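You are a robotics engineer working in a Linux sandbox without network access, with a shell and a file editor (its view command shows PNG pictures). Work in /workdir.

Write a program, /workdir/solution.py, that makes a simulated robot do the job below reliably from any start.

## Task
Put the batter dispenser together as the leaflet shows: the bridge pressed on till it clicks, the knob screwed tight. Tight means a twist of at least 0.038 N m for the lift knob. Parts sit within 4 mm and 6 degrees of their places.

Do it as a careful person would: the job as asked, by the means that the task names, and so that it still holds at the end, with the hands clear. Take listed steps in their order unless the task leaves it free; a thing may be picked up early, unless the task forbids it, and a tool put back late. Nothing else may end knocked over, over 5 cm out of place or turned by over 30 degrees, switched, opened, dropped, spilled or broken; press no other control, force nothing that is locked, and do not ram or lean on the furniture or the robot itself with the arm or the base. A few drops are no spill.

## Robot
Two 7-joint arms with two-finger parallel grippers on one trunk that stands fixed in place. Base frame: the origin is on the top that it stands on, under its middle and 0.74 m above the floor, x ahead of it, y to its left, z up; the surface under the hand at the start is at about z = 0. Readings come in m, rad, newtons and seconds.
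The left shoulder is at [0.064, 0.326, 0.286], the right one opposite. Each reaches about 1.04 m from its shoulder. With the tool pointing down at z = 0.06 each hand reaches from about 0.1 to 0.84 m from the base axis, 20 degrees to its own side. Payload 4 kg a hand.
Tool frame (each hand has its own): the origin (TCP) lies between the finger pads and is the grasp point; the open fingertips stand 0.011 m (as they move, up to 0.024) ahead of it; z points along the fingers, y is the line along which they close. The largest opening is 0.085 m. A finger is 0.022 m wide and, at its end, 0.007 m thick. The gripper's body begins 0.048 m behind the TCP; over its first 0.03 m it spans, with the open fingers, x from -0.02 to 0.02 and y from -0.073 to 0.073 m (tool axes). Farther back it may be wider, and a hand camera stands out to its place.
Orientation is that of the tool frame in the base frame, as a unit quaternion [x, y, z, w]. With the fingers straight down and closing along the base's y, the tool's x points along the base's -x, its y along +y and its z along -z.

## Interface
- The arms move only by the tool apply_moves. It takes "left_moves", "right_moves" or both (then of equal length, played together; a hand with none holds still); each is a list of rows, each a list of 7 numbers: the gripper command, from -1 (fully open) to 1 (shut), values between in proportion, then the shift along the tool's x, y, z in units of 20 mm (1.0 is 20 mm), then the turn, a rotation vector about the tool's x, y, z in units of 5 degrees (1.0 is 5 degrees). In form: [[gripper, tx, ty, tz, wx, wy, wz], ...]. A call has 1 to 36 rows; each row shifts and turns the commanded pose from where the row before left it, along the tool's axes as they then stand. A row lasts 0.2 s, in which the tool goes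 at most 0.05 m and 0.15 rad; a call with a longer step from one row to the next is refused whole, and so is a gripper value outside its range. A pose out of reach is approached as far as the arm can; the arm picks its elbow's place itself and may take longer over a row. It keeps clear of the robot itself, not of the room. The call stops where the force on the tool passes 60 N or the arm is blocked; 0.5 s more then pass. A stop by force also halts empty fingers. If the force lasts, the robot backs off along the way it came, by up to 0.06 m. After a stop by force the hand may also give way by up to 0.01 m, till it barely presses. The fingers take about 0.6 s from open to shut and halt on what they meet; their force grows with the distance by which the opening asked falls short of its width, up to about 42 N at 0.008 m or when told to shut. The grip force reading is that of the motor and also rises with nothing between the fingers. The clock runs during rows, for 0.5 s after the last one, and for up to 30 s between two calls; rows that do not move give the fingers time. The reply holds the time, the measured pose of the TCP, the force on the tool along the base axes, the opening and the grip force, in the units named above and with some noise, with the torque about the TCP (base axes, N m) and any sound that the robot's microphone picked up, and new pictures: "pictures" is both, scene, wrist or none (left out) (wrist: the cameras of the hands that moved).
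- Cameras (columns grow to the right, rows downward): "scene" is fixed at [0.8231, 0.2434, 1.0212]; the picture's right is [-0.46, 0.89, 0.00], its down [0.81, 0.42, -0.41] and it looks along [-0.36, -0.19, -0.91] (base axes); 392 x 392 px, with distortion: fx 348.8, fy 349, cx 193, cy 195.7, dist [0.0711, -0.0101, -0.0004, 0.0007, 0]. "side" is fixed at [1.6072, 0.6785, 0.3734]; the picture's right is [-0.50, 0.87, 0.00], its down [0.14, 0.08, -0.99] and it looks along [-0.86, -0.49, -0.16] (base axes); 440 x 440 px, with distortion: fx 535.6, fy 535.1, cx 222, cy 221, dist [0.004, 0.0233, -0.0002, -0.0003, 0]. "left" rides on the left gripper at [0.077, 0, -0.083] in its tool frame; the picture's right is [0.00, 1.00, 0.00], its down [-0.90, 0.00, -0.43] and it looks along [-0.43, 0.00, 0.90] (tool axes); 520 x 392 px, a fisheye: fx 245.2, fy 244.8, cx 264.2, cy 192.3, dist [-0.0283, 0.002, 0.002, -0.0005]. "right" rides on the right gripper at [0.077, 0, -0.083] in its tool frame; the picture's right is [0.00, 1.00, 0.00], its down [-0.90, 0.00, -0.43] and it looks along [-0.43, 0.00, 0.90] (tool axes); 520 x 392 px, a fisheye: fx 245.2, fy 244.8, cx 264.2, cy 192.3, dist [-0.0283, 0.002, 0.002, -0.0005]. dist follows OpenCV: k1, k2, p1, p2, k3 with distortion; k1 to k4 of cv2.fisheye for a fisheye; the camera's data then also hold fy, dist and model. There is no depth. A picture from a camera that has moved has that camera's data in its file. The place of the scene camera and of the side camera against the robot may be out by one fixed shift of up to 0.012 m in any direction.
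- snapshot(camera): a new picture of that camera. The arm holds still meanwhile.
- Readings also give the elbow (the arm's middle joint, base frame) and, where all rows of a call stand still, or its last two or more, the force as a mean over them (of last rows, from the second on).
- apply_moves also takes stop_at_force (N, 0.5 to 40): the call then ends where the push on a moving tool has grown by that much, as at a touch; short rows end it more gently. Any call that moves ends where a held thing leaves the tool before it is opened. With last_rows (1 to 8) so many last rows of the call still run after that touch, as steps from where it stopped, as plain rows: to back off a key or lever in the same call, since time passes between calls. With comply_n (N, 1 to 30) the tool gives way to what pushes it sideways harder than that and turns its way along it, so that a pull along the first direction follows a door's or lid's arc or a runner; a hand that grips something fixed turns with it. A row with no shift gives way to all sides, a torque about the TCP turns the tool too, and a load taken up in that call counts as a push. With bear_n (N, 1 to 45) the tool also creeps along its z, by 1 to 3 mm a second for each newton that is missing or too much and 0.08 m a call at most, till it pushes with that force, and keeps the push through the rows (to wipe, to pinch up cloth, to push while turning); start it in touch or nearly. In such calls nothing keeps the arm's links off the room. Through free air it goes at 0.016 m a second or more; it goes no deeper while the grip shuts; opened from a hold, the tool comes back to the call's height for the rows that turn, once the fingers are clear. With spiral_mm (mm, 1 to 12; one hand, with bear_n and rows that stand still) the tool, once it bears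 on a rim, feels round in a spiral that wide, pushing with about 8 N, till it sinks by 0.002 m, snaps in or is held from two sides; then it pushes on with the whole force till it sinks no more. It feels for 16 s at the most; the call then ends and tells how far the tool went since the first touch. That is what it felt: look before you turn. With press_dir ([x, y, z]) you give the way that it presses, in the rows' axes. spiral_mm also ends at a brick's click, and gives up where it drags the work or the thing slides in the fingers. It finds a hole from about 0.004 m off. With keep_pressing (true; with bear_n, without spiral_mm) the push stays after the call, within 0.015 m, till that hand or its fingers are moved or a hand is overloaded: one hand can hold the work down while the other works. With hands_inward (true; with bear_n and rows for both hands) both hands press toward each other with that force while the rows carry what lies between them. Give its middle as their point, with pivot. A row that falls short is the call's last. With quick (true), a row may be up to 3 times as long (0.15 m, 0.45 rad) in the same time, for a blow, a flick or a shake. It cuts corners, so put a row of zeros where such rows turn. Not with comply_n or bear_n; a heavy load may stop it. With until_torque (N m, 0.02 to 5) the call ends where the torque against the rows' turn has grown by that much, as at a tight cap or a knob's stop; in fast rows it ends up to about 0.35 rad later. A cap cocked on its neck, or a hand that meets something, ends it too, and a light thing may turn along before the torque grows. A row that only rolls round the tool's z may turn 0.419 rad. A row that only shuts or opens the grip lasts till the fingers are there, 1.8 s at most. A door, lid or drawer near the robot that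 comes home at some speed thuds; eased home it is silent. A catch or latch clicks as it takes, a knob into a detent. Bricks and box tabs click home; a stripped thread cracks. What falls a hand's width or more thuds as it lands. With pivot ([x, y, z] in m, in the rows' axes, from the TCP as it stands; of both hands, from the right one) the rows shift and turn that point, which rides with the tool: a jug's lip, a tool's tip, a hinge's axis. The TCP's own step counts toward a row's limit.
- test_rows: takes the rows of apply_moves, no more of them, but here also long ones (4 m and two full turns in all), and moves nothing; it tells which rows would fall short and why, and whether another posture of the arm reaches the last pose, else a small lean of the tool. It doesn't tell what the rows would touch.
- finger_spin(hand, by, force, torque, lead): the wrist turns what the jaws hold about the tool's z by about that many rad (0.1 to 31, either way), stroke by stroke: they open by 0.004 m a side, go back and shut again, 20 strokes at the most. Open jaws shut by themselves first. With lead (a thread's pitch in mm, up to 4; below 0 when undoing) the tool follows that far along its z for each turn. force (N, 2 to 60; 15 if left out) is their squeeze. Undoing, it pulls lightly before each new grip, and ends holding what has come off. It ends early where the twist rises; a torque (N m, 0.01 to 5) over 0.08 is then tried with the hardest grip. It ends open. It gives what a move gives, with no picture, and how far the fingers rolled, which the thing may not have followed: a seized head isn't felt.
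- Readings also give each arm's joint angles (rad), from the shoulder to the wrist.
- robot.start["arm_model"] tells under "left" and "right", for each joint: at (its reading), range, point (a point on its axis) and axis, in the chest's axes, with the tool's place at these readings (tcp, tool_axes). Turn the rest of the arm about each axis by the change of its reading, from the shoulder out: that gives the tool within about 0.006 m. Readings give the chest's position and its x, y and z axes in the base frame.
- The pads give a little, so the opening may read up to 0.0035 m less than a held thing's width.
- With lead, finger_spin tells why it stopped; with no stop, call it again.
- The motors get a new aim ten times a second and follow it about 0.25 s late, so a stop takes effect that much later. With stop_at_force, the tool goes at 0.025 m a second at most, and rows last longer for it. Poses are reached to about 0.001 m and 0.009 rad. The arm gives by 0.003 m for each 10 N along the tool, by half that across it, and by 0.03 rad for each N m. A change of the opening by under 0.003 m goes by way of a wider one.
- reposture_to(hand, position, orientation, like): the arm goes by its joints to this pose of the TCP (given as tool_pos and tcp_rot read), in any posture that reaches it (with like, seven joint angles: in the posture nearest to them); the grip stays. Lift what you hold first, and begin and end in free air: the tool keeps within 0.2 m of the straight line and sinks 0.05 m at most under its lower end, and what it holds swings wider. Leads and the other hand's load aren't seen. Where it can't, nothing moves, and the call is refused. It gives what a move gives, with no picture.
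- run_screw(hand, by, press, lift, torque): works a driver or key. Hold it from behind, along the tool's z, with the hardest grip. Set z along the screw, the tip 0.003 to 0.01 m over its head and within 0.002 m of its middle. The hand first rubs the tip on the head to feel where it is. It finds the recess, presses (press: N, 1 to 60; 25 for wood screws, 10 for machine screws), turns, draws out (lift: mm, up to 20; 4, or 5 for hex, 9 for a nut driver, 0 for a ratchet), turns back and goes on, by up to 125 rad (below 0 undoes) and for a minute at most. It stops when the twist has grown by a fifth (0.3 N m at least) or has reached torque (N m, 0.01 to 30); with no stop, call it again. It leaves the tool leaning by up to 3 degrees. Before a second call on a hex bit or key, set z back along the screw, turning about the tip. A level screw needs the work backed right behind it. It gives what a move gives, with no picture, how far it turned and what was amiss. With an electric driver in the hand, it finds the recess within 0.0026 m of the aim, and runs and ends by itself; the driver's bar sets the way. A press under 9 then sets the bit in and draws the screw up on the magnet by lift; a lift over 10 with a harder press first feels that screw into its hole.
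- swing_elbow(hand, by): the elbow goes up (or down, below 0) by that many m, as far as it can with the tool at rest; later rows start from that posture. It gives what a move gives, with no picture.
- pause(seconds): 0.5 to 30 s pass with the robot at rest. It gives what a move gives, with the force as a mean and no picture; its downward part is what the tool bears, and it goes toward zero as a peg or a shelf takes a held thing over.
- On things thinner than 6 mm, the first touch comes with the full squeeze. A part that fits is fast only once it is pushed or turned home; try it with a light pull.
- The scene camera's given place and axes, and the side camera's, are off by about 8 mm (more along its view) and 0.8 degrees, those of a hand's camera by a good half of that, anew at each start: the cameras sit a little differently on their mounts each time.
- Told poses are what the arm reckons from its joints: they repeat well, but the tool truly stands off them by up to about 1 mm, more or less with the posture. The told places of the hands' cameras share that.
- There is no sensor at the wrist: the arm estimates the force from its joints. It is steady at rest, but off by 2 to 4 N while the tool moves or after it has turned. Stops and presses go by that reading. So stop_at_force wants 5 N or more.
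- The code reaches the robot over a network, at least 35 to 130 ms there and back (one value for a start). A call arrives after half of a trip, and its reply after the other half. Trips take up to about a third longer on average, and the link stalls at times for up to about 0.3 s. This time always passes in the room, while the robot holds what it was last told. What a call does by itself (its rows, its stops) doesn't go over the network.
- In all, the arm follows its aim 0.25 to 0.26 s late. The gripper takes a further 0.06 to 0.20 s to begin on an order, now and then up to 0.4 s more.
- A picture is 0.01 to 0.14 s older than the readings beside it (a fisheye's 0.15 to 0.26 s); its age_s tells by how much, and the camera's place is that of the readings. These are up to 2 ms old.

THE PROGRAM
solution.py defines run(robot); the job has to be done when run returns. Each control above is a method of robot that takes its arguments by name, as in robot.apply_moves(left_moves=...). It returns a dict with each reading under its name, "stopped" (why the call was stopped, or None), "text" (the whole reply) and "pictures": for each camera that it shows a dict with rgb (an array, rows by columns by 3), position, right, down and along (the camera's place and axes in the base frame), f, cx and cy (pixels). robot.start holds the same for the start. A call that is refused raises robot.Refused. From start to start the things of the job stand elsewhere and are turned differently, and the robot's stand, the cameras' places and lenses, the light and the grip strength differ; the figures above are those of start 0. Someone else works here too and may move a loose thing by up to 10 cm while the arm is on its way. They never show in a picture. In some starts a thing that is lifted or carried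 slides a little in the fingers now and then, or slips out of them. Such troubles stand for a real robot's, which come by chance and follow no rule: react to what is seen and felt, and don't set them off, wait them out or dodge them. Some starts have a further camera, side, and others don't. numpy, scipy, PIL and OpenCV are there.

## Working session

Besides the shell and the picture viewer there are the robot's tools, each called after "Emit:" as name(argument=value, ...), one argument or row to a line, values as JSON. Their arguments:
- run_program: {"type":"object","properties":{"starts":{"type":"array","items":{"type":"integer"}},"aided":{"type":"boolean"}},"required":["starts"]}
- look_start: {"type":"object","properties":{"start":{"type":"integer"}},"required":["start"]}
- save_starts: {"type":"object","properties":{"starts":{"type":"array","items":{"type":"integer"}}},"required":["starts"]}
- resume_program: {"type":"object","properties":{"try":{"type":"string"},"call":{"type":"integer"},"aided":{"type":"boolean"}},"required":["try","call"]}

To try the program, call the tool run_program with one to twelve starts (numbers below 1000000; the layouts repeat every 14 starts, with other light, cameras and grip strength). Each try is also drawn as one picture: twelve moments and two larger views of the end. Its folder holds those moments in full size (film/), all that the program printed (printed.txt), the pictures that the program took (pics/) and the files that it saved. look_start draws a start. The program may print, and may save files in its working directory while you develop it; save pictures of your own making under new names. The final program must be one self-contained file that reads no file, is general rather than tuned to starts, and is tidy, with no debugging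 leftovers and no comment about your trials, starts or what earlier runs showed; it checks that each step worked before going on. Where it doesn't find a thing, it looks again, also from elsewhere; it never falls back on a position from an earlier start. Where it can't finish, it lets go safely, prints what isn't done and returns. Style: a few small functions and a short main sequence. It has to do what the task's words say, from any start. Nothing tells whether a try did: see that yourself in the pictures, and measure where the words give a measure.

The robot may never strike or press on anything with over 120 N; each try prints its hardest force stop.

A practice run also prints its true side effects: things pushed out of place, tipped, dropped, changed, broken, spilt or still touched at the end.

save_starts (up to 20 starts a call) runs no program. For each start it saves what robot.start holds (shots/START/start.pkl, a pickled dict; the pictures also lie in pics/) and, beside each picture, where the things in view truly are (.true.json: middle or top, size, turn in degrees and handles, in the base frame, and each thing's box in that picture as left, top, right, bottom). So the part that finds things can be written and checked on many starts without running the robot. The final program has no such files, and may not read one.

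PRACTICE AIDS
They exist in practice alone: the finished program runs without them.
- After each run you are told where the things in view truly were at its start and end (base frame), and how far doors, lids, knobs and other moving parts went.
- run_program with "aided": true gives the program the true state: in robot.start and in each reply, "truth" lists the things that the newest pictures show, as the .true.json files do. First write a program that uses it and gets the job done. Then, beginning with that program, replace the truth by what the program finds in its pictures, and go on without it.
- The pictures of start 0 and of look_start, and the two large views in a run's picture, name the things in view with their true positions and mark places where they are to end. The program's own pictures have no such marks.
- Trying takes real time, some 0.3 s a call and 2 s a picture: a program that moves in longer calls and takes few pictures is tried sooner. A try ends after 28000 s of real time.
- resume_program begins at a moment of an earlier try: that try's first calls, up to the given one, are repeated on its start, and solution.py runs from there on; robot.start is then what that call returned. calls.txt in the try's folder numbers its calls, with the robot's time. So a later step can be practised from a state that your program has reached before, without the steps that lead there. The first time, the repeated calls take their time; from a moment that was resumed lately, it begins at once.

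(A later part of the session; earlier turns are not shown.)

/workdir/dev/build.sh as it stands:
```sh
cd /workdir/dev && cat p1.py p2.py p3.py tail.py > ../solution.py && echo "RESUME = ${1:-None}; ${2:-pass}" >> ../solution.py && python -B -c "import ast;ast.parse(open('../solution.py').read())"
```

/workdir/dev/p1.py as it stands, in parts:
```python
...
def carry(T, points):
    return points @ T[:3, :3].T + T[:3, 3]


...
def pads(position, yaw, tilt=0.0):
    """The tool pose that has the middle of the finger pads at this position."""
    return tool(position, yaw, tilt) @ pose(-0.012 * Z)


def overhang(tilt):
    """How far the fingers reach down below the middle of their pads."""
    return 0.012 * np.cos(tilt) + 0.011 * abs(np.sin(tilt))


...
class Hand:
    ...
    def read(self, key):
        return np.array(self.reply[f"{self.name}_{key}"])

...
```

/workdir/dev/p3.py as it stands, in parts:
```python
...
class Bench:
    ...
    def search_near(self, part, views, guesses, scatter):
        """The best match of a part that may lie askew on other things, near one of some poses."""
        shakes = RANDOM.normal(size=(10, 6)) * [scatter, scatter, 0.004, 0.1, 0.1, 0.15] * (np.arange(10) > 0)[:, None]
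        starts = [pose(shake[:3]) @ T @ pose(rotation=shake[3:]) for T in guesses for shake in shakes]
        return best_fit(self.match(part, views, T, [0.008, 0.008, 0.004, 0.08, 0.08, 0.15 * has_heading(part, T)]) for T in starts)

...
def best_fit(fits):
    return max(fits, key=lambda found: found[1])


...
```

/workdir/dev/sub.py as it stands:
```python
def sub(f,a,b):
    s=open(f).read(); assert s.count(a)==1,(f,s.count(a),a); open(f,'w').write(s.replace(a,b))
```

View /workdir/runs/039_start93/film.png

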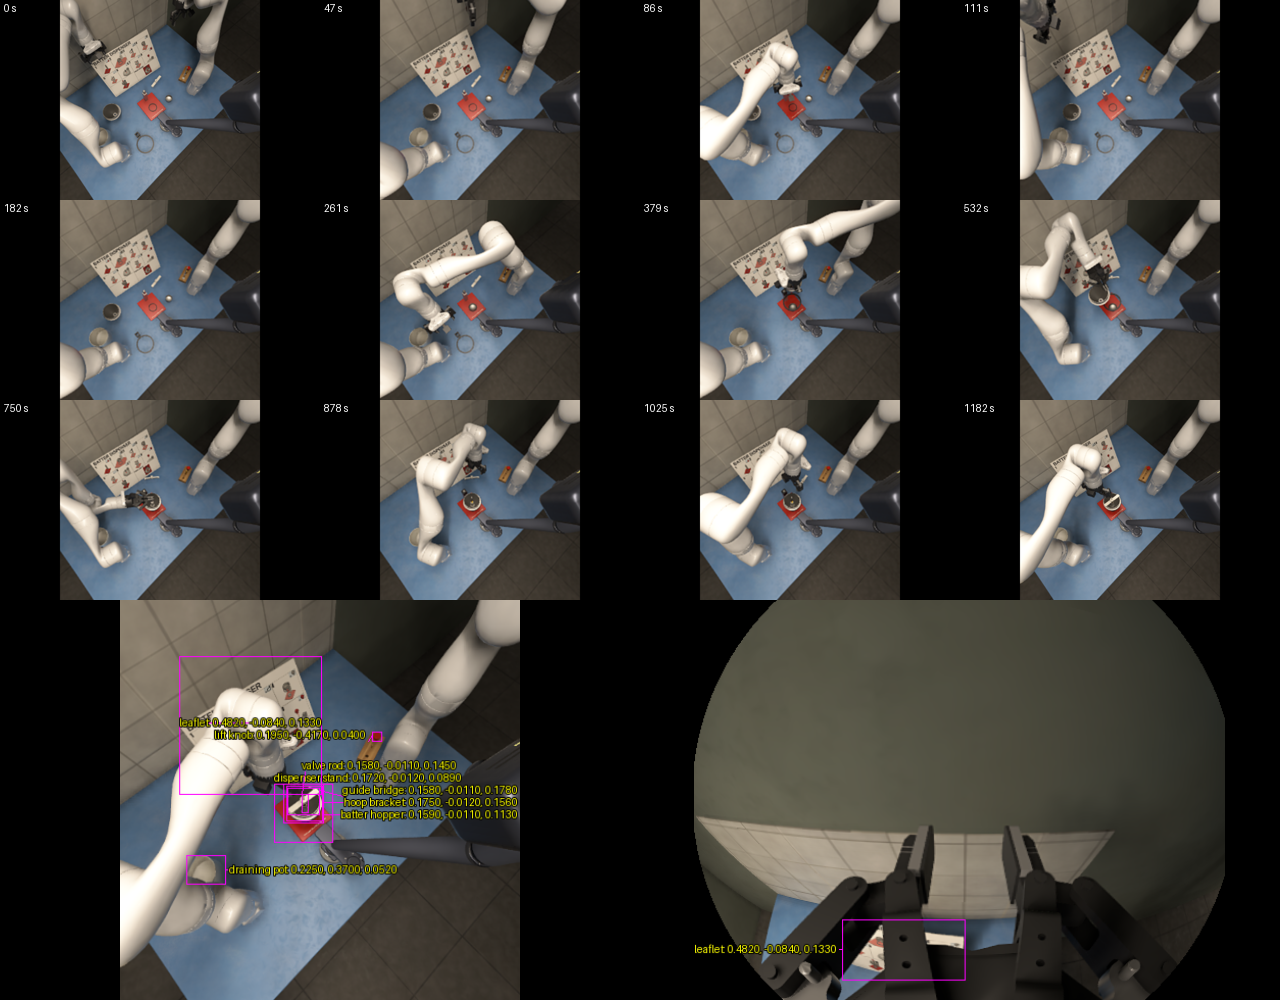

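```bash
cd /workdir/dev; sed -n 134,160p ../runs/038_start88/dev.txt | cut -c1-220; sed -n 23,45p ../runs/038_start89/dev.txt | cut -c1-220; sed -n 405,440p ../runs/038_start88/calls.txt | cut -c1-150
```

```text
== bridge from call 398

plan bridge left cost 0.2 tilt 0

plan bridge left cost 0.2 tilt 0
locate bridge #404 v64 0.94 err(-0.8 -0.9 0.0 0.2d) tilt 0.0/0
locate bridge #407 v65 0.92 err(-0.6 -0.9 0.0 0.0d) tilt 0.0/0
gripped bridge #412 812s l [ 0.4311 -0.0806  0.0306] F [-1.3  0.7 -0.7] M -0.080 w 0.0208 31.7 true [0.431, -0.08, 0.014] [0.0, 0.027] -94.0 0
low way bridge #414 815s l [ 0.4306 -0.0802  0.091 ] F [-0.9 -0.5 -1.1] M -0.350 w 0.0208 31.8 true [0.431, -0.08, 0.074] [0.061, 0.088] -94.0 0 off [ 111.2  -48.1 -204. ]
   INJECTED DROP [0.208, 0.0159, 0.2946]
PRINT Trying again: the bridge slipped out.
   truth {'name': 'guide bridge', 'centre': [0.128, -0.086, 0.014], 'size': [0.111, 0.021, 0.027], 'yaw': 144.0, 'tilt': 180, 'foot_top_z': [0.0, 0.027]}
   truth {'name': 'guide bridge', 'centre': [0.128, -0.086, 0.014], 'size': [0.111, 0.021, 0.027], 'yaw': 144.0, 'tilt': 180, 'foot_top_z': [0.0, 0.027]}
last bridge #436 v69 0.00 ERR[ 80. 102. 264.] lean 0/180
far bridge #436 v69 0.72 ERR[-0. -0. -1.] lean 0/180
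near bridge #436 v69 0.78 ERR[-2. -1. -5.] lean 18/180
last bridge #450 v73 0.00 ERR[-2. -1. -5.] lean 18/180
far bridge #450 v73 0.70 ERR[-2.  1. -1.] lean 0/180
near bridge #450 v73 0.80 ERR[-0. -1. -6.] lean 5/180

plan bridge left cost 11.0 tilt 15

plan bridge left cost 9.4 tilt 0
locate bridge #456 v74 0.55 ERR[ 5. -1. -6.] lean 5/180
PRINT Trying again: the bridge is not where it was.
   truth {'name': 'guide bridge', 'centre': [0.128, -0.086, 0.014], 'size': [0.111, 0.021, 0.027], 'yaw': 144.0, 'tilt': 180, 'foot_top_z': [0.0, 0.027]}
   truth {'name': 'guide bridge', 'centre': [0.128, -0.086, 0.014], 'size': [0.111, 0.021, 0.027], 'yaw': 144.0, 'tilt': 180, 'foot_top_z': [0.0, 0.027]}
== hoop from call 105

plan hoop right cost 2.0 tilt 0

plan hoop right cost 2.0 tilt 0
locate hoop #113 v22 0.87 err(0.3 0.2 0.0 -0.1d) tilt 0.0/0
locate hoop #116 v23 0.72 err(0.2 0.0 0.0 -0.0d) tilt 0.0/0
gripped hoop #121 302s r [0.3318 0.3074 0.035 ] F [-0.9 -0.4  0.6] M -0.020 w 0.0281 27.9 true [0.272, 0.292, 0.017] [0.0, 0.034] -75.0 0
low way hoop #123 305s r [0.3318 0.307  0.0953] F [ 0.3  1.2 -1.9] M 0.000 w 0.0281 27.6 true [0.272, 0.291, 0.077] [0.059, 0.095] -75.0 0 off [  15.2  188.8 -149.7]
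   INJECTED DROP [0.3147, 0.0378, 0.2446]
PRINT Trying again: the hoop slipped out.
   truth {'name': 'hoop bracket', 'centre': [0.257, 0.14, 0.012], 'size': [0.118, 0.153, 0.034], 'yaw': 64.0, 'tilt': 174, 'foot_top_z': [-0.014, 0.037]}
   truth {'name': 'hoop bracket', 'centre': [0.257, 0.14, 0.012], 'size': [0.118, 0.153, 0.034], 'yaw': 64.0, 'tilt': 174, 'foot_top_z': [-0.014, 0.037]}
last hoop #146 v27 0.00 ERR[-17. -73. 215.] lean 0/174
far hoop #146 v27 0.24 ERR[-72.  92.   5.] lean 0/174
near hoop #146 v27 0.25 ERR[-84.  91.   7.] lean 9/174
   #182 433s apply_moves near hoop right hand out of reach, approached as far as the arm can: row 3 (row 3: the arm would meet the other arm; short by 0.011 m and 0.0 rad)
last hoop #187 v39 0.00 ERR[-73. 101.   5.] lean 0/174
far hoop #187 v39 0.21 ERR[-78.  96.   5.] lean 0/174
near hoop #187 v39 0.24 ERR[-75.  89.   0.] lean 7/174
PRINT Trying again: the hoop was not found.
   truth {'name': 'hoop bracket', 'centre': [0.257, 0.14, 0.012], 'size': [0.118, 0.153, 0.034], 'yaw': 64.0, 'tilt': 174, 'foot_top_z': [-0.014, 0.037]}
   truth {'name': 'hoop bracket', 'centre': [0.257, 0.14, 0.012], 'size': [0.118, 0.153, 0.034], 'yaw': 64.0, 'tilt': 174, 'foot_top_z': [-0.014, 0.037]}
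405 804.9 s apply_moves
406 806.0 s pause
407 806.0 s snapshot
408 807.2 s apply_moves
409 809.8 s apply_moves
410 810.6 s apply_moves
411 811.3 s apply_moves
412 812.5 s apply_moves
413 813.6 s apply_moves
414 814.6 s apply_moves
415 823.3 s apply_moves
416 828.7 s apply_moves
417 834.2 s apply_moves
418 835.0 s apply_moves
419 836.5 s apply_moves
420 837.9 s apply_moves
421 838.9 s apply_moves
422 840.6 s apply_moves
423 842.0 s apply_moves
424 844.3 s reposture_to
425 845.0 s apply_moves
426 846.1 s pause
427 846.2 s snapshot
428 848.1 s apply_moves
429 849.2 s pause
430 849.3 s snapshot
431 851.0 s apply_moves
432 852.1 s pause
433 852.2 s snapshot
434 855.1 s apply_moves
435 856.2 s pause
436 856.2 s snapshot
437 859.3 s apply_moves
438 861.6 s reposture_to
439 862.3 s apply_moves
440 863.4 s pause
```

```bash
cd /workdir/dev; sh build.sh "('038_start89','hoop')" "STOP='hopper'"; sed -n 120,135p ../runs/038_start89/calls.txt
```

```text
120 301.2 s apply_moves
121 302.4 s apply_moves
122 303.6 s apply_moves
123 304.6 s apply_moves
124 311.4 s apply_moves
125 315.2 s apply_moves
126 319.0 s apply_moves
127 322.8 s apply_moves
128 324.0 s apply_moves
129 325.4 s apply_moves
130 326.4 s apply_moves
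131 328.1 s apply_moves
132 328.9 s apply_moves
133 330.3 s apply_moves
134 332.1 s reposture_to
135 332.9 s apply_moves
```

Emit:
resume_program(
  try="038_start89",
  call=146,
  aided=true,
)

```text
start 89: the program ran to its end; ended at 652 s after 135 calls; force stops 0; side effects: none; picture: runs/040_start89/film.png
truly, at the start (base frame, m): dispenser stand middle [0.225, 0.053, 0.089], turned -124.0 degrees; drip cup middle [0.172, -0.103, 0.015], turned 148.0 degrees; hoop bracket middle [0.271, 0.291, 0.017], turned -75.0 degrees; batter hopper middle [0.379, 0.492, 0.069], turned -63.0 degrees; valve rod middle [0.338, -0.162, 0.096], turned -90.0 degrees; valve spring middle [0.338, -0.204, 0.045], turned -90.0 degrees; guide bridge middle [0.476, -0.263, 0.014], turned -8.0 degrees; lift knob middle [0.337, -0.246, 0.04], turned -90.0 degrees; leaflet middle [0.521, 0.053, 0.133], turned -90.0 degrees; parts block middle [0.338, -0.204, 0.023], turned -90.0 degrees
truly, at the end (base frame, m): dispenser stand middle [0.225, 0.053, 0.089], turned -123.0 degrees; drip cup middle [0.213, 0.06, 0.027], turned -51.0 degrees; hoop bracket middle [0.228, 0.051, 0.156], turned -123.0 degrees; batter hopper middle [0.379, 0.492, 0.069], turned -63.0 degrees; valve rod middle [0.338, -0.162, 0.096], turned -90.0 degrees; valve spring middle [0.338, -0.204, 0.045], turned -90.0 degrees; guide bridge middle [0.476, -0.263, 0.014], turned -8.0 degrees; lift knob middle [0.337, -0.246, 0.04], turned -90.0 degrees; leaflet middle [0.521, 0.053, 0.133], turned -90.0 degrees
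Trying again: the hoop is not where it was.
```

```bash
cd /workdir/dev; cat ../runs/040_start89/dev.txt | cut -c1-240 | grep -v "^$" | head -60; sh build.sh "('038_start88','bridge')" "STOP='knob'"
```

```text
== hoop from call 105
plan hoop right cost 1.0 tilt 0
plan hoop right cost 1.0 tilt 0
locate hoop #111 v0 0.13 ERR[142. 296.   5.] lean 0/174
PRINT Trying again: the hoop is not where it was.
   truth {'name': 'hoop bracket', 'centre': [0.257, 0.14, 0.012], 'size': [0.118, 0.153, 0.034], 'yaw': 64.0, 'tilt': 174, 'foot_top_z': [-0.014, 0.037]}
   truth {'name': 'hoop bracket', 'centre': [0.257, 0.14, 0.012], 'size': [0.118, 0.153, 0.034], 'yaw': 64.0, 'tilt': 174, 'foot_top_z': [-0.014, 0.037]}
last hoop #128 v4 0.00 ERR[ -2. 146.   5.] lean 0/174
far hoop #128 v4 0.80 ERR[-15.   4.  -8.] lean 169/174
near hoop #128 v4 0.86 ERR[-15.   6.  -2.] lean 173/174
last hoop #142 v8 0.00 ERR[-15.   6.  -2.] lean 173/174
far hoop #142 v8 0.80 ERR[-14.   6.  -8.] lean 169/174
near hoop #142 v8 0.87 ERR[-16.   6.  -3.] lean 173/174
plan hoop right cost 2.4 tilt 173
locate hoop #148 v9 0.78 ERR[-16.   7.  -3.] lean 173/174
locate hoop #151 v10 0.77 ERR[-16.   6.  -3.] lean 173/174
gripped hoop #155 456s r [0.191  0.171  0.0267] F [0.4 0.2 1.8] M 0.050 w 0.0099 27.9 true [0.257, 0.14, 0.012] [-0.014, 0.037] 64.0 174
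   REFUSED reposture_to gripped hoop it found no way there; nothing moved {'position': array([ 0.41, -0.11,  0.38]), 'like': array([ 0.06,  0.19, -0.  ,  1.64,  2.45, -1.43, -0.02])} [0.702, 0.351, -0.002, 1.288, 1.19, 0.126, -0.051]
   REFUSED reposture_to gripped hoop it found no way there; nothing moved {'position': array([0.6 , 0.08, 0.55]), 'like': array([ 0.37,  0.27, -0.02,  1.46,  1.86, -0.64, -0.06])} [0.702, 0.351, -0.002, 1.288, 1.19, 0.126, -0.051]
meet hoop #168 v11 0.74 ERR[ -3. -16. -11.] lean 141/141
taken hoop #170 494s l [0.4303 0.0215 0.3998] F [ 0.5  0.8 -0.2] M -0.050 w 0.0281 27.8 true [0.421, -0.043, 0.372] [0.303, 0.442] 176.0 141
   REFUSED reposture_to taken hoop it found no way there; nothing moved {'position': array([ 0.26, -0.11,  0.35]), 'like': array([ 0.7 ,  0.51,  0.  ,  1.35, -0.73,  1.6 ,  2.02])} [-0.068, 0.588, -0.098, 2.053, -1.576, 1.646, -0.67]
put hoop #179 539s l [ 0.2566 -0.1059  0.0352] F [-0.6  0.1 -0.2] M 0.130 w 0.0281 27.6 true [0.197, -0.14, 0.017] [0.0, 0.034] -60.0 0 off [-0.  -0.1 -0.5]
last hoop #196 v15 0.00 err(-1.8 -1.2 0.0 0.0d) tilt 0.0/0
far hoop #196 v15 0.92 err(-0.4 -0.1 0.0 -0.0d) tilt 0.0/0
near hoop #196 v15 0.93 err(-0.5 0.0 -1.3 -0.1d) tilt 0.3/0
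plan hoop left cost 3.4 tilt 0
plan hoop left cost 3.1 tilt 15
locate hoop #202 v16 0.94 err(-0.5 -0.6 0.0 0.2d) tilt 0.0/0
locate hoop #205 v17 0.83 err(-0.6 -1.0 0.0 0.2d) tilt 0.0/0
gripped hoop #210 609s l [ 0.2478 -0.1117  0.038 ] F [0.4 0.  0.2] M 0.030 w 0.0281 27.4 true [0.197, -0.14, 0.017] [0.0, 0.034] -60.0 0
low way hoop #212 611s l [ 0.2383 -0.1164  0.096 ] F [ 1.4  0.9 -2.5] M -0.050 w 0.0281 28.0 true [0.188, -0.145, 0.075] [0.058, 0.092] -60.0 0 off [   9.7  -50.  -151. ]
in hand hoop #223 v19 0.76 err(-0.3 -1.2 2.3 0.4d) tilt 0.1/0 d [0.8 0.2 0.3] [-0.  -0.2  0.1]
locate stand #223 v19 0.88 err(0.2 -1.1 0.0 -0.7d) tilt 0.0/0
down hoop #226 639s l [0.2764 0.0184 0.1783] F [-1.3 -1.8  4.8] M -0.090 w 0.0281 28.3 true [0.228, 0.051, 0.157] [0.139, 0.174] -124.0 0 off [0.4 0.3 1.2]
seat hoop #237 v21 0.96 err(-0.3 -0.8 -0.7 -0.7d) tilt 0.6/1
== hopper from call 237
Traceback (most recent call last):
  File "solution.py", line 1567, in run
    try: resume(SPY[0], *RESUME) if RESUME else _run(SPY[0])
         ~~~~~~^^^^^^^^^^^^^^^^^
  File "solution.py", line 1556, in resume
    for part in ORDER[ORDER.index(PARTS[name]):] if name in PARTS else (): persevere(bench, mount, part)
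                                                                           ~~~~~~~~~^^^^^^^^^^^^^^^^^^^^
  File "solution.py", line 1544, in persevere
    if name == STOP: raise SystemError('dev stop')
                     ^^^^^^^^^^^^^^^^^^^^^^^^^^^^^
SystemError: dev stop
{'stand': ([0.225, 0.053, 0.089], [0.0, 0.178], -123.0, 0), 'cup': ([0.213, 0.06, 0.027], [0.012, 0.042], -51.0, 0), 'hoop': ([0.228, 0.051, 0.156], [0.138, 0.174], -123.0, 1), 'hopper': ([0.379, 0.492, 0.069], [0.009, 0.129], -63.0, 0), 'r
END #237 652s cpu 308 real 332 {'cpu': 308, 'apply_moves ': 83, 'apply_moves  n': 44, 'reposture_to ': 65, 'reposture_to  n': 18, 'apply_moves stop_at_force': 82, 'apply_moves stop_at_force n': 26, 'pause ': 16, 'pause  n': 22, 'snapshot ':
```

Emit:
resume_program(
  try="038_start88",
  call=436,
  aided=true,
)

```text
start 88: the program ran to its end; ended at 1195 s after 162 calls; force stops 0; side effects: none; picture: runs/041_start88/film.png
truly, at the start (base frame, m): dispenser stand middle [0.289, 0.02, 0.089], turned -66.0 degrees; drip cup middle [0.141, -0.178, 0.015], turned -8.0 degrees; hoop bracket middle [0.343, 0.283, 0.017], turned 95.0 degrees; batter hopper middle [0.317, 0.512, 0.069], turned -68.0 degrees; valve rod middle [0.356, -0.239, 0.096], turned -60.0 degrees; valve spring middle [0.377, -0.275, 0.045], turned -60.0 degrees; guide bridge middle [0.431, -0.08, 0.014], turned -94.0 degrees; lift knob middle [0.399, -0.312, 0.04], turned -60.0 degrees; parts block middle [0.377, -0.276, 0.023], turned -60.0 degrees; leaflet middle [0.61, 0.188, 0.133], turned -94.0 degrees
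truly, at the end (base frame, m): dispenser stand middle [0.289, 0.02, 0.089], turned -66.0 degrees; drip cup middle [0.275, 0.014, 0.027], turned -156.0 degrees; hoop bracket middle [0.291, 0.021, 0.156], turned -66.0 degrees; batter hopper middle [0.275, 0.014, 0.113], turned 159.0 degrees; valve rod middle [0.275, 0.014, 0.145], turned -40.0 degrees; valve spring middle [0.274, 0.013, 0.153], turned -23.0 degrees; guide bridge middle [0.274, 0.013, 0.177], turned -72.0 degrees; lift knob middle [0.398, -0.311, 0.04], turned -60.0 degrees; leaflet middle [0.61, 0.188, 0.133], turned -94.0 degrees
Trying again: the bridge is not where it was.
```

```bash
cd /workdir/dev; cat ../runs/041_start88/dev.txt | cut -c1-240 | grep -v "^$" | head -70
```

```text
== bridge from call 398
plan bridge left cost 0.4 tilt 0
plan bridge left cost 0.4 tilt 0
locate bridge #404 v0 0.00 ERR[303.   6.  -1.] lean 0/180
PRINT Trying again: the bridge is not where it was.
   truth {'name': 'guide bridge', 'centre': [0.128, -0.086, 0.014], 'size': [0.111, 0.021, 0.027], 'yaw': 144.0, 'tilt': 180, 'foot_top_z': [0.0, 0.027]}
   truth {'name': 'guide bridge', 'centre': [0.128, -0.086, 0.014], 'size': [0.111, 0.021, 0.027], 'yaw': 144.0, 'tilt': 180, 'foot_top_z': [0.0, 0.027]}
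last bridge #421 v4 0.00 ERR[303.   6.  -1.] lean 0/180
far bridge #421 v4 0.36 ERR[389. 199.  -3.] lean 90/180
near bridge #421 v4 0.39 ERR[388. 199.   2.] lean 72/180
last bridge #462 v16 0.00 ERR[-0. -0. -1.] lean 180/180
far bridge #462 v16 0.88 ERR[-0.  0. -0.] lean 180/180
near bridge #462 v16 0.89 ERR[-0.  0. -0.] lean 178/180
plan bridge left cost 3.6 tilt 180
locate bridge #468 v17 0.77 ERR[-0. -0. -1.] lean 180/180
locate bridge #471 v18 0.78 ERR[-1. -0. -0.] lean 180/180
gripped bridge #475 1012s l [ 0.1537 -0.1058  0.0254] F [0.1 0.7 0.7] M 0.000 w 0.0179 31.9 true [0.128, -0.086, 0.014] [0.0, 0.027] 144.0 180
meet bridge #485 v19 0.84 ERR[2. 1. 1.] lean 121/120
taken bridge #487 1038s r [ 0.4095 -0.0259  0.4058] F [0.1 2.2 2.3] M -0.120 w 0.0179 31.6 true [0.416, 0.003, 0.374] [0.319, 0.429] -104.0 120
   REFUSED reposture_to taken bridge it found no way there; nothing moved {'position': array([ 0.65, -0.32,  0.51]), 'like': array([-0.11, -0.  , -0.11,  1.95,  0.45, -0.11, -0.93])} [0.019, -0.014, -0.04, 2.019, -0.457, 0.496, -1.002]
   REFUSED reposture_to taken bridge it found no way there; nothing moved {'position': array([ 0.65, -0.18,  0.52]), 'like': array([-0.17,  0.13, -0.07,  1.87,  1.33, -0.74, -0.93])} [-0.035, -0.005, -0.031, 1.948, 0.497, -0.093, -0.984]
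   #499 1080s apply_moves taken bridge stopped in row 29 (right hand): the force on the tool changed by as much as was asked; the commanded pose now lies on the row's line, as far along as the tool got
put bridge #499 1080s r [ 0.4596 -0.1616  0.0314] F [ 0.   1.6 -0.4] M -0.090 w 0.0179 31.8 true [0.459, -0.127, 0.022] [0.001, 0.044] -90.0 8 off [-0.4  1.2  7.6]
last bridge #517 v23 0.00 err(1.0 9.0 0.0 0.0d) tilt 0.0/0
far bridge #517 v23 0.93 err(0.8 -0.8 -0.0 0.2d) tilt 0.0/0
near bridge #517 v23 0.94 err(0.7 -0.8 0.4 0.2d) tilt 0.8/0
plan bridge right cost 2.3 tilt 0
plan bridge left cost 1.8 tilt 0
locate bridge #524 v24 0.92 err(0.0 -0.9 0.0 -0.2d) tilt 0.0/0
locate bridge #527 v25 0.92 err(-0.5 -1.0 -0.0 -0.1d) tilt 0.0/0
gripped bridge #530 1139s l [ 0.4583 -0.1303  0.0306] F [ 0.1 -1.4  0.4] M -0.010 w 0.0208 31.4 true [0.459, -0.129, 0.014] [0.0, 0.027] -90.0 0
low way bridge #532 1141s l [ 0.4582 -0.1295  0.09  ] F [ 0.7 -1.1 -0.9] M -0.140 w 0.0208 32.0 true [0.458, -0.128, 0.073] [0.06, 0.087] -90.0 0 off [ 125.   -72.8 -205. ]
in hand bridge #541 v27 0.94 err(0.0 -0.5 1.2 -0.4d) tilt 0.1/0 d [-0.8  0.4  0.4] [0.  0.3 0. ]
locate stand #541 v27 0.90 err(0.1 -0.4 0.0 0.2d) tilt 0.0/0
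refine hopper #541 v27 0.88 err(-0.0 -0.6 0.3) tilt 1.3/1
refine rod #541 v27 0.91 err(-0.7 -0.5 0.6) tilt 0.8/1
down bridge #545 1176s l [0.2742 0.0122 0.2344] F [1.2 0.5 0.3] M -0.050 w 0.0208 31.5 true [0.274, 0.013, 0.217] [0.203, 0.231] -66.0 0 off [ 0.3 -0.1 -4. ]
   #547 1183s apply_moves down bridge heard: snap | stopped in row 29 (left hand): the force on the tool changed by as much as was asked; the commanded pose now lies on the row's line, as far along as the tool got
down bridge #547 1183s l [0.2744 0.0133 0.1951] F [-0.1  0.   2.6] M 0.020 w 0.0208 32.1 true [0.274, 0.014, 0.178] [0.164, 0.192] -66.0 0 off [-0.  -0.3  0.7]
seat bridge #558 v29 0.84 err(-0.1 -0.2 0.2 0.6d) tilt 0.5/1
== knob from call 558
Traceback (most recent call last):
  File "solution.py", line 1567, in run
    try: resume(SPY[0], *RESUME) if RESUME else _run(SPY[0])
         ~~~~~~^^^^^^^^^^^^^^^^^
  File "solution.py", line 1556, in resume
    for part in ORDER[ORDER.index(PARTS[name]):] if name in PARTS else (): persevere(bench, mount, part)
                                                                           ~~~~~~~~~^^^^^^^^^^^^^^^^^^^^
  File "solution.py", line 1544, in persevere
    if name == STOP: raise SystemError('dev stop')
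                     ^^^^^^^^^^^^^^^^^^^^^^^^^^^^^
SystemError: dev stop
{'stand': ([0.289, 0.02, 0.089], [0.0, 0.178], -66.0, 0), 'cup': ([0.275, 0.014, 0.027], [0.012, 0.042], -156.0, 0), 'hoop': ([0.291, 0.021, 0.156], [0.138, 0.175], -66.0, 1), 'hopper': ([0.275, 0.014, 0.113], [0.052, 0.174], 159.0, 1), 'ro
END #558 1194s cpu 688 real 327 {'cpu': 688, 'apply_moves ': 59, 'apply_moves  n': 45, 'reposture_to ': 87, 'reposture_to  n': 30, 'apply_moves stop_at_force': 101, 'apply_moves stop_at_force n': 25, 'pause ': 22, 'pause  n': 30, 'snapshot 
```

```bash
cd /workdir/dev; for f in p1 p2 p3; do cp $f.py $f.bak5; done; cat > final.sh <<'EOF'
cd /workdir/dev && cat p1.py p2.py p3.py | grep -vE '^\s*(note|say)\(' > ../solution.py && python -B -c "import ast;ast.parse(open('../solution.py').read())" && python chk.py && wc -l ../solution.py
EOF
sh final.sh; cat chk.py; grep -n "note\|say(\|TRUE\|truth" ../solution.py; python -m pyflakes ../solution.py 2>&1 | head; awk 'length>135' ../solution.py; grep -n "#" ../solution.py | grep -v "^[0-9]*:# ---" | cut -c1-170
```

```text
undefined set() unused {'__init__', '_', 'run'}
attrs? set()
1446 ../solution.py
import ast,builtins,sys
src=open('/workdir/solution.py').read(); t=ast.parse(src)
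defined=set(dir(builtins)); mine=set()
for n in ast.walk(t):
    if isinstance(n,(ast.FunctionDef,ast.ClassDef)): mine.add(n.name)
    if isinstance(n,ast.arg): defined.add(n.arg)
    if isinstance(n,ast.Name) and isinstance(n.ctx,ast.Store): mine.add(n.id)
    if isinstance(n,ast.alias): mine.add((n.asname or n.name).split('.')[0])
    if isinstance(n,ast.ExceptHandler) and n.name: defined.add(n.name)
used={n.id for n in ast.walk(t) if isinstance(n,ast.Name) and isinstance(n.ctx,ast.Load)}; attrs={n.attr for n in ast.walk(t) if isinstance(n,ast.Attribute)}
print('undefined',used-defined-mine,'unused',mine-used-attrs)
stored={n.attr for n in ast.walk(t) if isinstance(n,ast.Attribute) and isinstance(n.ctx,ast.Store)}|mine
print('attrs?',{n.attr for n in ast.walk(t) if isinstance(n,ast.Attribute) and isinstance(n.value,ast.Name) and n.value.id in('self','hand','bench','helper','part','thing','view')}-stored)
814:        """Finds the things in the views, and notes as clutter whatever else hides the table."""
1392:    """Makes ready for another try: notes a part that has left the fingers as missing, or at times takes a new grip."""
python3.13: No module named pyflakes
        return [inv(rest) @ pads([x, y, max(z, floor + 0.001 + overhang(t))], yaw, t) for x, y, z in carry(rest, np.array(self.pinches))
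        near = best_fit([self.search_near(part, views, [far[0], self.taken_from.get(part, last), *seats], 0.008), self.search_near(part, views, below, 0.02)])
17:AWKWARD, HOPELESS = 100, 300  # costs of a grip that is to be avoided, and of one that is never tried
100:# An edge is sampled as rows of: point, direction, and the normals of its two faces.
142:    tubes: list = field(default_factory=list)   # radius, low, high, and for a cone how much it widens
143:    wall: tuple = ()                            # heights and radii along the wall of a vessel
144:    potted: bool = False                        # whether it may stand in something that hides its sides
145:    thin: bool = False                          # whether it hides no more of the table than its edges do
146:    rests: tuple = (lying(0, 0),)               # the ways it can lie on the table, most upright first
147:    aliases: tuple = ()                         # other poses that have much the same outline
148:    leans: tuple = ()                           # angles at which it may catch when it falls onto its seat
149:    pivot: float = 0.0                          # height of the point that it then tips about
150:    spins: object = (0.0,)                      # turns that leave it looking the same
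151:    grips: list = field(default_factory=list)   # y, lowest fingertip height, yaw of the hand
153:    pinches: tuple = ()                         # points at which it is taken once it has tipped over
155:    pull: float = 0.02                          # how far it must rise to come free where it lies
156:    seat: float = 0.0                           # height of its foot in the finished dispenser
269:COLUMNS = (0, 0, 0.07), (0.06, 0.33, 0.3), (0.06, -0.33, 0.3)  # the tops of the robot's three feet
289:        self.room = 0.345             # how far to its side no wall can be in the arm's way
290:        self.depth = 0.55             # and how far ahead
292:        self.mount = np.zeros(6)      # how the camera truly sits against its told place
294:        self.load = self.hold = None  # the part in the fingers, and the tool's pose in that part's frame
295:        self.span = 0.0               # the opening at the last grip
502:        self.free = self.clear        # less what the hand holds
503:        self.open = self.clear        # less other things than the one that is sought
504:        self.known = np.zeros_like(self.clear)  # the edges of those things
680:        self.clicks = []              # the sounds of the bridge snapping on and popping off
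685:        self.missing = {}             # things to be looked for, and about where they were last
1210:        if hover[2, 2] > -0.5:  # the camera of a level hand cannot see the stand below it
```

```bash
cd /workdir/dev; python - <<'EOF'
from sub import sub
sub('p1.py', """        return [inv(rest) @ pads([x, y, max(z, floor + 0.001 + overhang(t))], yaw, t) for x, y, z in carry(rest, np.array(self.pinches))
                for yaw in (0, np.pi) for t in np.radians((-35, -20, 0, 20, 45, 55))]""",
"""        points, tilts = carry(rest, np.array(self.pinches)), np.radians((-35, -20, 0, 20, 45, 55))
        return [inv(rest) @ pads([x, y, max(z, floor + 0.001 + overhang(t))], yaw, t)
                for x, y, z in points for yaw in (0, np.pi) for t in tilts]""")
sub('p3.py', """        near = best_fit([self.search_near(part, views, [far[0], self.taken_from.get(part, last), *seats], 0.008), self.search_near(part, views, below, 0.02)])""",
"""        likely = [far[0], self.taken_from.get(part, last), *seats]
        near = best_fit([self.search_near(part, views, likely, 0.008), self.search_near(part, views, below, 0.02)])""")
EOF
sh final.sh; cp ../solution.py final_v1.py
```

```text
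undefined set() unused {'_', '__init__', 'run'}
attrs? set()
1448 ../solution.py
```

Emit:
run_program(
  starts=[100,101,102,103,104,105,106,107,108,109,110,111],
  aided=false,
)

```text
start 100: the program ran to its end; ended at 1153 s after 460 calls; force stops 0; side effects: none; picture: runs/042_start100/film.png
truly, at the start (base frame, m): dispenser stand middle [0.213, 0.133, 0.089], turned -159.0 degrees; drip cup middle [0.396, 0.11, 0.015], turned -114.0 degrees; hoop bracket middle [0.44, -0.066, 0.017], turned -65.0 degrees; batter hopper middle [0.829, -0.074, 0.069], turned -153.0 degrees; valve rod middle [0.174, -0.097, 0.096], turned -170.0 degrees; valve spring middle [0.133, -0.105, 0.045], turned -170.0 degrees; guide bridge middle [0.551, 0.132, 0.014], turned 51.0 degrees; lift knob middle [0.091, -0.112, 0.04], turned -170.0 degrees; leaflet middle [0.597, -0.281, 0.133], turned -177.0 degrees; parts block middle [0.133, -0.105, 0.023], turned -170.0 degrees
truly, at the end (base frame, m): dispenser stand middle [0.213, 0.133, 0.089], turned -159.0 degrees; drip cup middle [0.209, 0.148, 0.027], turned 160.0 degrees; hoop bracket middle [0.214, 0.131, 0.156], turned -159.0 degrees; batter hopper middle [0.207, 0.147, 0.113], turned -70.0 degrees; valve rod middle [0.206, 0.148, 0.145], turned -165.0 degrees; valve spring middle [0.206, 0.147, 0.153], turned 159.0 degrees; guide bridge middle [0.206, 0.148, 0.177], turned 22.0 degrees; lift knob middle [0.205, 0.149, 0.239], turned -161.0 degrees
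Trying again: the cup is not where it was.

start 101: the program ran to its end; ended at 1779 s after 767 calls; force stops 0; side effects: none; picture: runs/042_start101/film.png
truly, at the start (base frame, m): dispenser stand middle [0.548, -0.087, 0.089], turned -80.0 degrees; drip cup middle [0.1, 0.101, 0.015], turned -130.0 degrees; hoop bracket middle [0.498, 0.202, 0.017], turned -161.0 degrees; batter hopper middle [0.836, 0.065, 0.069], turned -163.0 degrees; valve rod middle [0.324, -0.095, 0.096], turned -166.0 degrees; valve spring middle [0.283, -0.105, 0.045], turned -166.0 degrees; guide bridge middle [0.375, 0.014, 0.014], turned -114.0 degrees; lift knob middle [0.242, -0.115, 0.04], turned -166.0 degrees; leaflet middle [0.433, -0.321, 0.133], turned 179.0 degrees; parts block middle [0.283, -0.105, 0.023], turned -166.0 degrees
truly, at the end (base frame, m): dispenser stand middle [0.548, -0.087, 0.089], turned -80.0 degrees; drip cup middle [0.533, -0.09, 0.027], turned 105.0 degrees; hoop bracket middle [0.55, -0.087, 0.156], turned -80.0 degrees; batter hopper middle [0.534, -0.089, 0.113], turned 178.0 degrees; valve rod middle [0.511, -0.214, 0.007], turned 89.0 degrees; valve spring middle [0.283, -0.105, 0.045], turned -166.0 degrees; guide bridge middle [0.375, 0.014, 0.014], turned -114.0 degrees; lift knob middle [0.242, -0.115, 0.04], turned -166.0 degrees
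Trying again: the hoop slipped out.
Trying again: the rod slipped out.
Trying again: the rod was not found.
Trying again: the rod was not found.
Trying again: the rod was not found.
Trying again: the rod was not found.
Trying again: the rod was not found.
Trying again: the rod was not found.
Trying again: the hand did not get to the rod.
Trying again: the rod is not where it was.
Trying again: the rod was not found.
Not done: too many tries failed. Not mounted: rod, spring, bridge, knob.

start 102: the program ran to its end; ended at 1189 s after 513 calls; force stops 0; side effects: none; picture: runs/042_start102/film.png
truly, at the start (base frame, m): dispenser stand middle [0.289, 0.02, 0.089], turned -66.0 degrees; drip cup middle [0.141, -0.178, 0.015], turned -8.0 degrees; hoop bracket middle [0.343, 0.283, 0.017], turned 95.0 degrees; batter hopper middle [0.317, 0.512, 0.069], turned -68.0 degrees; valve rod middle [0.356, -0.239, 0.096], turned -60.0 degrees; valve spring middle [0.377, -0.275, 0.045], turned -60.0 degrees; guide bridge middle [0.431, -0.08, 0.014], turned -94.0 degrees; lift knob middle [0.399, -0.312, 0.04], turned -60.0 degrees; leaflet middle [0.61, 0.188, 0.133], turned -94.0 degrees; parts block middle [0.377, -0.276, 0.023], turned -60.0 degrees
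truly, at the end (base frame, m): dispenser stand middle [0.289, 0.021, 0.089], turned -66.0 degrees; drip cup middle [0.275, 0.014, 0.027], turned -43.0 degrees; hoop bracket middle [0.292, 0.021, 0.156], turned -66.0 degrees; batter hopper middle [0.276, 0.013, 0.113], turned -152.0 degrees; valve rod middle [0.275, 0.013, 0.145], turned -46.0 degrees; valve spring middle [0.275, 0.013, 0.154], turned -32.0 degrees; guide bridge middle [0.274, 0.014, 0.178], turned -57.0 degrees; lift knob middle [0.273, 0.013, 0.239], turned 20.0 degrees
Not done: the bridge does not sit square and home. Not mounted: nothing.

start 103: the program ran to its end; ended at 1109 s after 455 calls; force stops 0; side effects: none; picture: runs/042_start103/film.png
truly, at the start (base frame, m): dispenser stand middle [0.225, 0.053, 0.089], turned -124.0 degrees; drip cup middle [0.172, -0.103, 0.015], turned 148.0 degrees; hoop bracket middle [0.271, 0.292, 0.017], turned -75.0 degrees; batter hopper middle [0.379, 0.492, 0.069], turned -63.0 degrees; valve rod middle [0.338, -0.162, 0.096], turned -90.0 degrees; valve spring middle [0.338, -0.204, 0.045], turned -90.0 degrees; guide bridge middle [0.476, -0.263, 0.014], turned -8.0 degrees; lift knob middle [0.337, -0.246, 0.04], turned -90.0 degrees; parts block middle [0.338, -0.204, 0.023], turned -90.0 degrees; leaflet middle [0.521, 0.053, 0.133], turned -90.0 degrees; draining pot middle [0.379, 0.492, 0.052], turned -63.0 degrees
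truly, at the end (base frame, m): dispenser stand middle [0.225, 0.053, 0.089], turned -124.0 degrees; hoop bracket middle [0.227, 0.051, 0.156], turned -123.0 degrees; batter hopper middle [0.213, 0.06, 0.113], turned -155.0 degrees; valve rod middle [0.212, 0.06, 0.145], turned -104.0 degrees; valve spring middle [0.212, 0.06, 0.153], turned -117.0 degrees; guide bridge middle [0.212, 0.06, 0.177], turned 56.0 degrees; lift knob middle [0.211, 0.061, 0.239], turned -86.0 degrees
Trying again: the fingers missed the cup.

start 104: the program ran to its end; ended at 1064 s after 432 calls; force stops 0; side effects: none; picture: runs/042_start104/film.png
truly, at the start (base frame, m): dispenser stand middle [0.231, 0.011, 0.089], turned 78.0 degrees; drip cup middle [0.391, -0.237, 0.015], turned 91.0 degrees; hoop bracket middle [0.285, 0.221, 0.017], turned 54.0 degrees; batter hopper middle [0.264, 0.411, 0.069], turned -104.0 degrees; valve rod middle [0.289, -0.224, 0.096], turned -103.0 degrees; valve spring middle [0.28, -0.265, 0.045], turned -103.0 degrees; guide bridge middle [0.255, -0.127, 0.014], turned -150.0 degrees; lift knob middle [0.27, -0.306, 0.04], turned -103.0 degrees; leaflet middle [0.501, 0.026, 0.133], turned -90.0 degrees; parts block middle [0.28, -0.265, 0.023], turned -103.0 degrees; draining pot middle [0.264, 0.411, 0.052], turned -104.0 degrees
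truly, at the end (base frame, m): dispenser stand middle [0.231, 0.011, 0.089], turned 78.0 degrees; drip cup middle [0.246, 0.008, 0.027], turned 110.0 degrees; hoop bracket middle [0.229, 0.011, 0.156], turned 78.0 degrees; batter hopper middle [0.247, 0.007, 0.113], turned 169.0 degrees; valve rod middle [0.247, 0.008, 0.145], turned -75.0 degrees; valve spring middle [0.247, 0.008, 0.153], turned -83.0 degrees; guide bridge middle [0.248, 0.007, 0.177], turned -105.0 degrees; lift knob middle [0.249, 0.007, 0.239], turned -71.0 degrees

start 105: the program ran to its end; ended at 1092 s after 438 calls; force stops 0; side effects: none; picture: runs/042_start105/film.png
truly, at the start (base frame, m): dispenser stand middle [0.177, 0.027, 0.089], turned 86.0 degrees; drip cup middle [0.354, 0.062, 0.015], turned -29.0 degrees; hoop bracket middle [0.264, 0.251, 0.017], turned 31.0 degrees; batter hopper middle [0.196, 0.507, 0.069], turned -74.0 degrees; valve rod middle [0.316, -0.207, 0.096], turned -57.0 degrees; valve spring middle [0.339, -0.242, 0.045], turned -57.0 degrees; guide bridge middle [0.2, -0.147, 0.014], turned -114.0 degrees; lift knob middle [0.362, -0.277, 0.04], turned -57.0 degrees; leaflet middle [0.568, 0.158, 0.133], turned -91.0 degrees; parts block middle [0.339, -0.242, 0.023], turned -57.0 degrees; draining pot middle [0.196, 0.507, 0.052], turned -74.0 degrees
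truly, at the end (base frame, m): dispenser stand middle [0.177, 0.027, 0.089], turned 86.0 degrees; drip cup middle [0.192, 0.025, 0.027], turned -33.0 degrees; hoop bracket middle [0.174, 0.027, 0.156], turned 86.0 degrees; batter hopper middle [0.192, 0.026, 0.113], turned 161.0 degrees; valve rod middle [0.193, 0.027, 0.145], turned -54.0 degrees; valve spring middle [0.192, 0.027, 0.153], turned -44.0 degrees; guide bridge middle [0.193, 0.026, 0.177], turned -96.0 degrees; lift knob middle [0.194, 0.027, 0.239], turned -49.0 degrees

start 106: the program ran to its end; ended at 1063 s after 454 calls; force stops 0; side effects: none; picture: runs/042_start106/film.png
truly, at the start (base frame, m): dispenser stand middle [0.246, 0.008, 0.089], turned -55.0 degrees; drip cup middle [0.438, -0.302, 0.015], turned 43.0 degrees; hoop bracket middle [0.356, 0.288, 0.017], turned 66.0 degrees; batter hopper middle [0.424, 0.46, 0.069], turned -92.0 degrees; valve rod middle [0.289, -0.18, 0.096], turned -61.0 degrees; valve spring middle [0.31, -0.217, 0.045], turned -61.0 degrees; guide bridge middle [0.423, 0.116, 0.014], turned 89.0 degrees; lift knob middle [0.33, -0.253, 0.04], turned -61.0 degrees; leaflet middle [0.584, -0.017, 0.133], turned -93.0 degrees; parts block middle [0.31, -0.217, 0.023], turned -61.0 degrees; draining pot middle [0.424, 0.46, 0.052], turned -92.0 degrees
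truly, at the end (base frame, m): dispenser stand middle [0.246, 0.008, 0.089], turned -55.0 degrees; drip cup middle [0.233, -0.001, 0.027], turned -147.0 degrees; hoop bracket middle [0.248, 0.01, 0.156], turned -55.0 degrees; batter hopper middle [0.233, -0.001, 0.113], turned -175.0 degrees; valve rod middle [0.232, -0.001, 0.145], turned -48.0 degrees; valve spring middle [0.232, -0.002, 0.153], turned -40.0 degrees; guide bridge middle [0.232, -0.001, 0.177], turned 126.0 degrees; lift knob middle [0.231, -0.002, 0.239], turned -44.0 degrees

start 107: the program ran to its end; ended at 1203 s after 501 calls; force stops 0; side effects: none; picture: runs/042_start107/film.png
truly, at the start (base frame, m): dispenser stand middle [0.172, -0.012, 0.089], turned -94.0 degrees; drip cup middle [0.126, -0.142, 0.015], turned -26.0 degrees; hoop bracket middle [0.024, 0.195, 0.017], turned -91.0 degrees; batter hopper middle [0.299, 0.218, 0.06], turned -15.0 degrees; valve rod middle [0.167, -0.337, 0.096], turned -71.0 degrees; valve spring middle [0.181, -0.377, 0.045], turned -71.0 degrees; guide bridge middle [0.294, -0.172, 0.014], turned 101.0 degrees; lift knob middle [0.195, -0.417, 0.04], turned -71.0 degrees; leaflet middle [0.482, -0.084, 0.133], turned -95.0 degrees; parts block middle [0.181, -0.377, 0.023], turned -71.0 degrees
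truly, at the end (base frame, m): dispenser stand middle [0.172, -0.012, 0.089], turned -94.0 degrees; drip cup middle [0.157, -0.011, 0.027], turned -89.0 degrees; hoop bracket middle [0.175, -0.012, 0.156], turned -94.0 degrees; batter hopper middle [0.156, -0.01, 0.113], turned -3.0 degrees; valve rod middle [0.155, -0.01, 0.145], turned -60.0 degrees; valve spring middle [0.154, -0.01, 0.153], turned -26.0 degrees; guide bridge middle [0.155, -0.01, 0.177], turned 87.0 degrees; lift knob middle [0.154, -0.01, 0.239], turned -57.0 degrees
Trying again: the hoop is not where it was.
Trying again: the rod does not go in.

start 108: the program ran to its end; ended at 1221 s after 516 calls; force stops 0; side effects: none; picture: runs/042_start108/film.png
truly, at the start (base frame, m): dispenser stand middle [0.441, -0.079, 0.089], turned 118.0 degrees; drip cup middle [0.147, 0.038, 0.015], turned 144.0 degrees; hoop bracket middle [0.63, 0.17, 0.017], turned -131.0 degrees; batter hopper middle [0.915, 0.005, 0.069], turned -174.0 degrees; valve rod middle [0.203, -0.141, 0.096], turned -170.0 degrees; valve spring middle [0.161, -0.149, 0.045], turned -170.0 degrees; guide bridge middle [0.36, 0.175, 0.014], turned 15.0 degrees; lift knob middle [0.12, -0.156, 0.04], turned -170.0 degrees; leaflet middle [0.486, -0.318, 0.133], turned 180.0 degrees; parts block middle [0.161, -0.149, 0.023], turned -170.0 degrees
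truly, at the end (base frame, m): dispenser stand middle [0.441, -0.079, 0.089], turned 118.0 degrees; drip cup middle [0.454, -0.073, 0.027], turned 124.0 degrees; hoop bracket middle [0.439, -0.081, 0.156], turned 118.0 degrees; batter hopper middle [0.454, -0.072, 0.113], turned 121.0 degrees; valve rod middle [0.455, -0.072, 0.145], turned -145.0 degrees; valve spring middle [0.456, -0.072, 0.153], turned -148.0 degrees; guide bridge middle [0.455, -0.072, 0.177], turned -64.0 degrees; lift knob middle [0.456, -0.072, 0.239], turned -151.0 degrees
Trying again: the cup slipped out.
Trying again: the cup slipped out.

start 109: the program ran to its end; ended at 1049 s after 439 calls; force stops 0; side effects: none; picture: runs/042_start109/film.png
truly, at the start (base frame, m): dispenser stand middle [0.504, 0.098, 0.089], turned -3.0 degrees; drip cup middle [0.372, 0.182, 0.015], turned -67.0 degrees; hoop bracket middle [0.728, 0.054, 0.017], turned 90.0 degrees; batter hopper middle [0.906, -0.095, 0.069], turned -153.0 degrees; valve rod middle [0.298, -0.146, 0.096], turned 172.0 degrees; valve spring middle [0.256, -0.14, 0.045], turned 172.0 degrees; guide bridge middle [0.33, -0.018, 0.014], turned 56.0 degrees; lift knob middle [0.215, -0.135, 0.04], turned 172.0 degrees; leaflet middle [0.442, -0.315, 0.133], turned -176.0 degrees; parts block middle [0.257, -0.14, 0.023], turned 172.0 degrees
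truly, at the end (base frame, m): dispenser stand middle [0.504, 0.098, 0.089], turned -3.0 degrees; drip cup middle [0.503, 0.084, 0.027], turned -160.0 degrees; hoop bracket middle [0.504, 0.101, 0.156], turned -3.0 degrees; batter hopper middle [0.503, 0.085, 0.113], turned -67.0 degrees; valve rod middle [0.504, 0.084, 0.145], turned -165.0 degrees; valve spring middle [0.504, 0.084, 0.153], turned -159.0 degrees; guide bridge middle [0.503, 0.084, 0.178], turned -4.0 degrees; lift knob middle [0.503, 0.082, 0.239], turned -148.0 degrees

start 110: the program ran to its end; ended at 1015 s after 424 calls; force stops 0; side effects: none; picture: runs/042_start110/film.png
truly, at the start (base frame, m): dispenser stand middle [0.22, 0.225, 0.089], turned -93.0 degrees; drip cup middle [0.495, -0.122, 0.015], turned -38.0 degrees; hoop bracket middle [0.69, 0.136, 0.017], turned -147.0 degrees; batter hopper middle [0.733, -0.126, 0.06], turned 7.0 degrees; valve rod middle [0.314, -0.055, 0.096], turned 152.0 degrees; valve spring middle [0.277, -0.035, 0.045], turned 152.0 degrees; guide bridge middle [0.445, 0.051, 0.014], turned -155.0 degrees; lift knob middle [0.24, -0.016, 0.04], turned 152.0 degrees; parts block middle [0.277, -0.035, 0.023], turned 152.0 degrees; leaflet middle [0.51, -0.305, 0.133], turned -179.0 degrees
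truly, at the end (base frame, m): dispenser stand middle [0.22, 0.225, 0.089], turned -93.0 degrees; drip cup middle [0.206, 0.227, 0.027], turned 80.0 degrees; hoop bracket middle [0.222, 0.226, 0.156], turned -93.0 degrees; batter hopper middle [0.207, 0.227, 0.113], turned 65.0 degrees; valve rod middle [0.206, 0.227, 0.145], turned 166.0 degrees; valve spring middle [0.206, 0.227, 0.153], turned 165.0 degrees; guide bridge middle [0.206, 0.227, 0.177], turned -95.0 degrees; lift knob middle [0.205, 0.227, 0.239], turned 155.0 degrees

start 111: the program ran to its end; ended at 1034 s after 445 calls; force stops 0; side effects: none; picture: runs/042_start111/film.png
truly, at the start (base frame, m): dispenser stand middle [0.474, 0.011, 0.089], turned 136.0 degrees; drip cup middle [0.297, 0.132, 0.015], turned -70.0 degrees; hoop bracket middle [0.693, 0.056, 0.017], turned 100.0 degrees; batter hopper middle [0.74, -0.109, 0.06], turned -27.0 degrees; valve rod middle [0.308, -0.03, 0.096], turned -173.0 degrees; valve spring middle [0.266, -0.035, 0.045], turned -173.0 degrees; guide bridge middle [0.552, -0.142, 0.014], turned -5.0 degrees; lift knob middle [0.225, -0.04, 0.04], turned -173.0 degrees; leaflet middle [0.514, -0.319, 0.133], turned 177.0 degrees; parts block middle [0.266, -0.035, 0.023], turned -173.0 degrees
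truly, at the end (base frame, m): dispenser stand middle [0.474, 0.011, 0.089], turned 136.0 degrees; drip cup middle [0.484, 0.022, 0.027], turned -128.0 degrees; hoop bracket middle [0.472, 0.009, 0.156], turned 136.0 degrees; batter hopper middle [0.483, 0.02, 0.113], turned 3.0 degrees; valve rod middle [0.484, 0.021, 0.145], turned -178.0 degrees; valve spring middle [0.483, 0.02, 0.153], turned 159.0 degrees; guide bridge middle [0.484, 0.021, 0.177], turned -45.0 degrees; lift knob middle [0.485, 0.022, 0.239], turned 169.0 degrees
```

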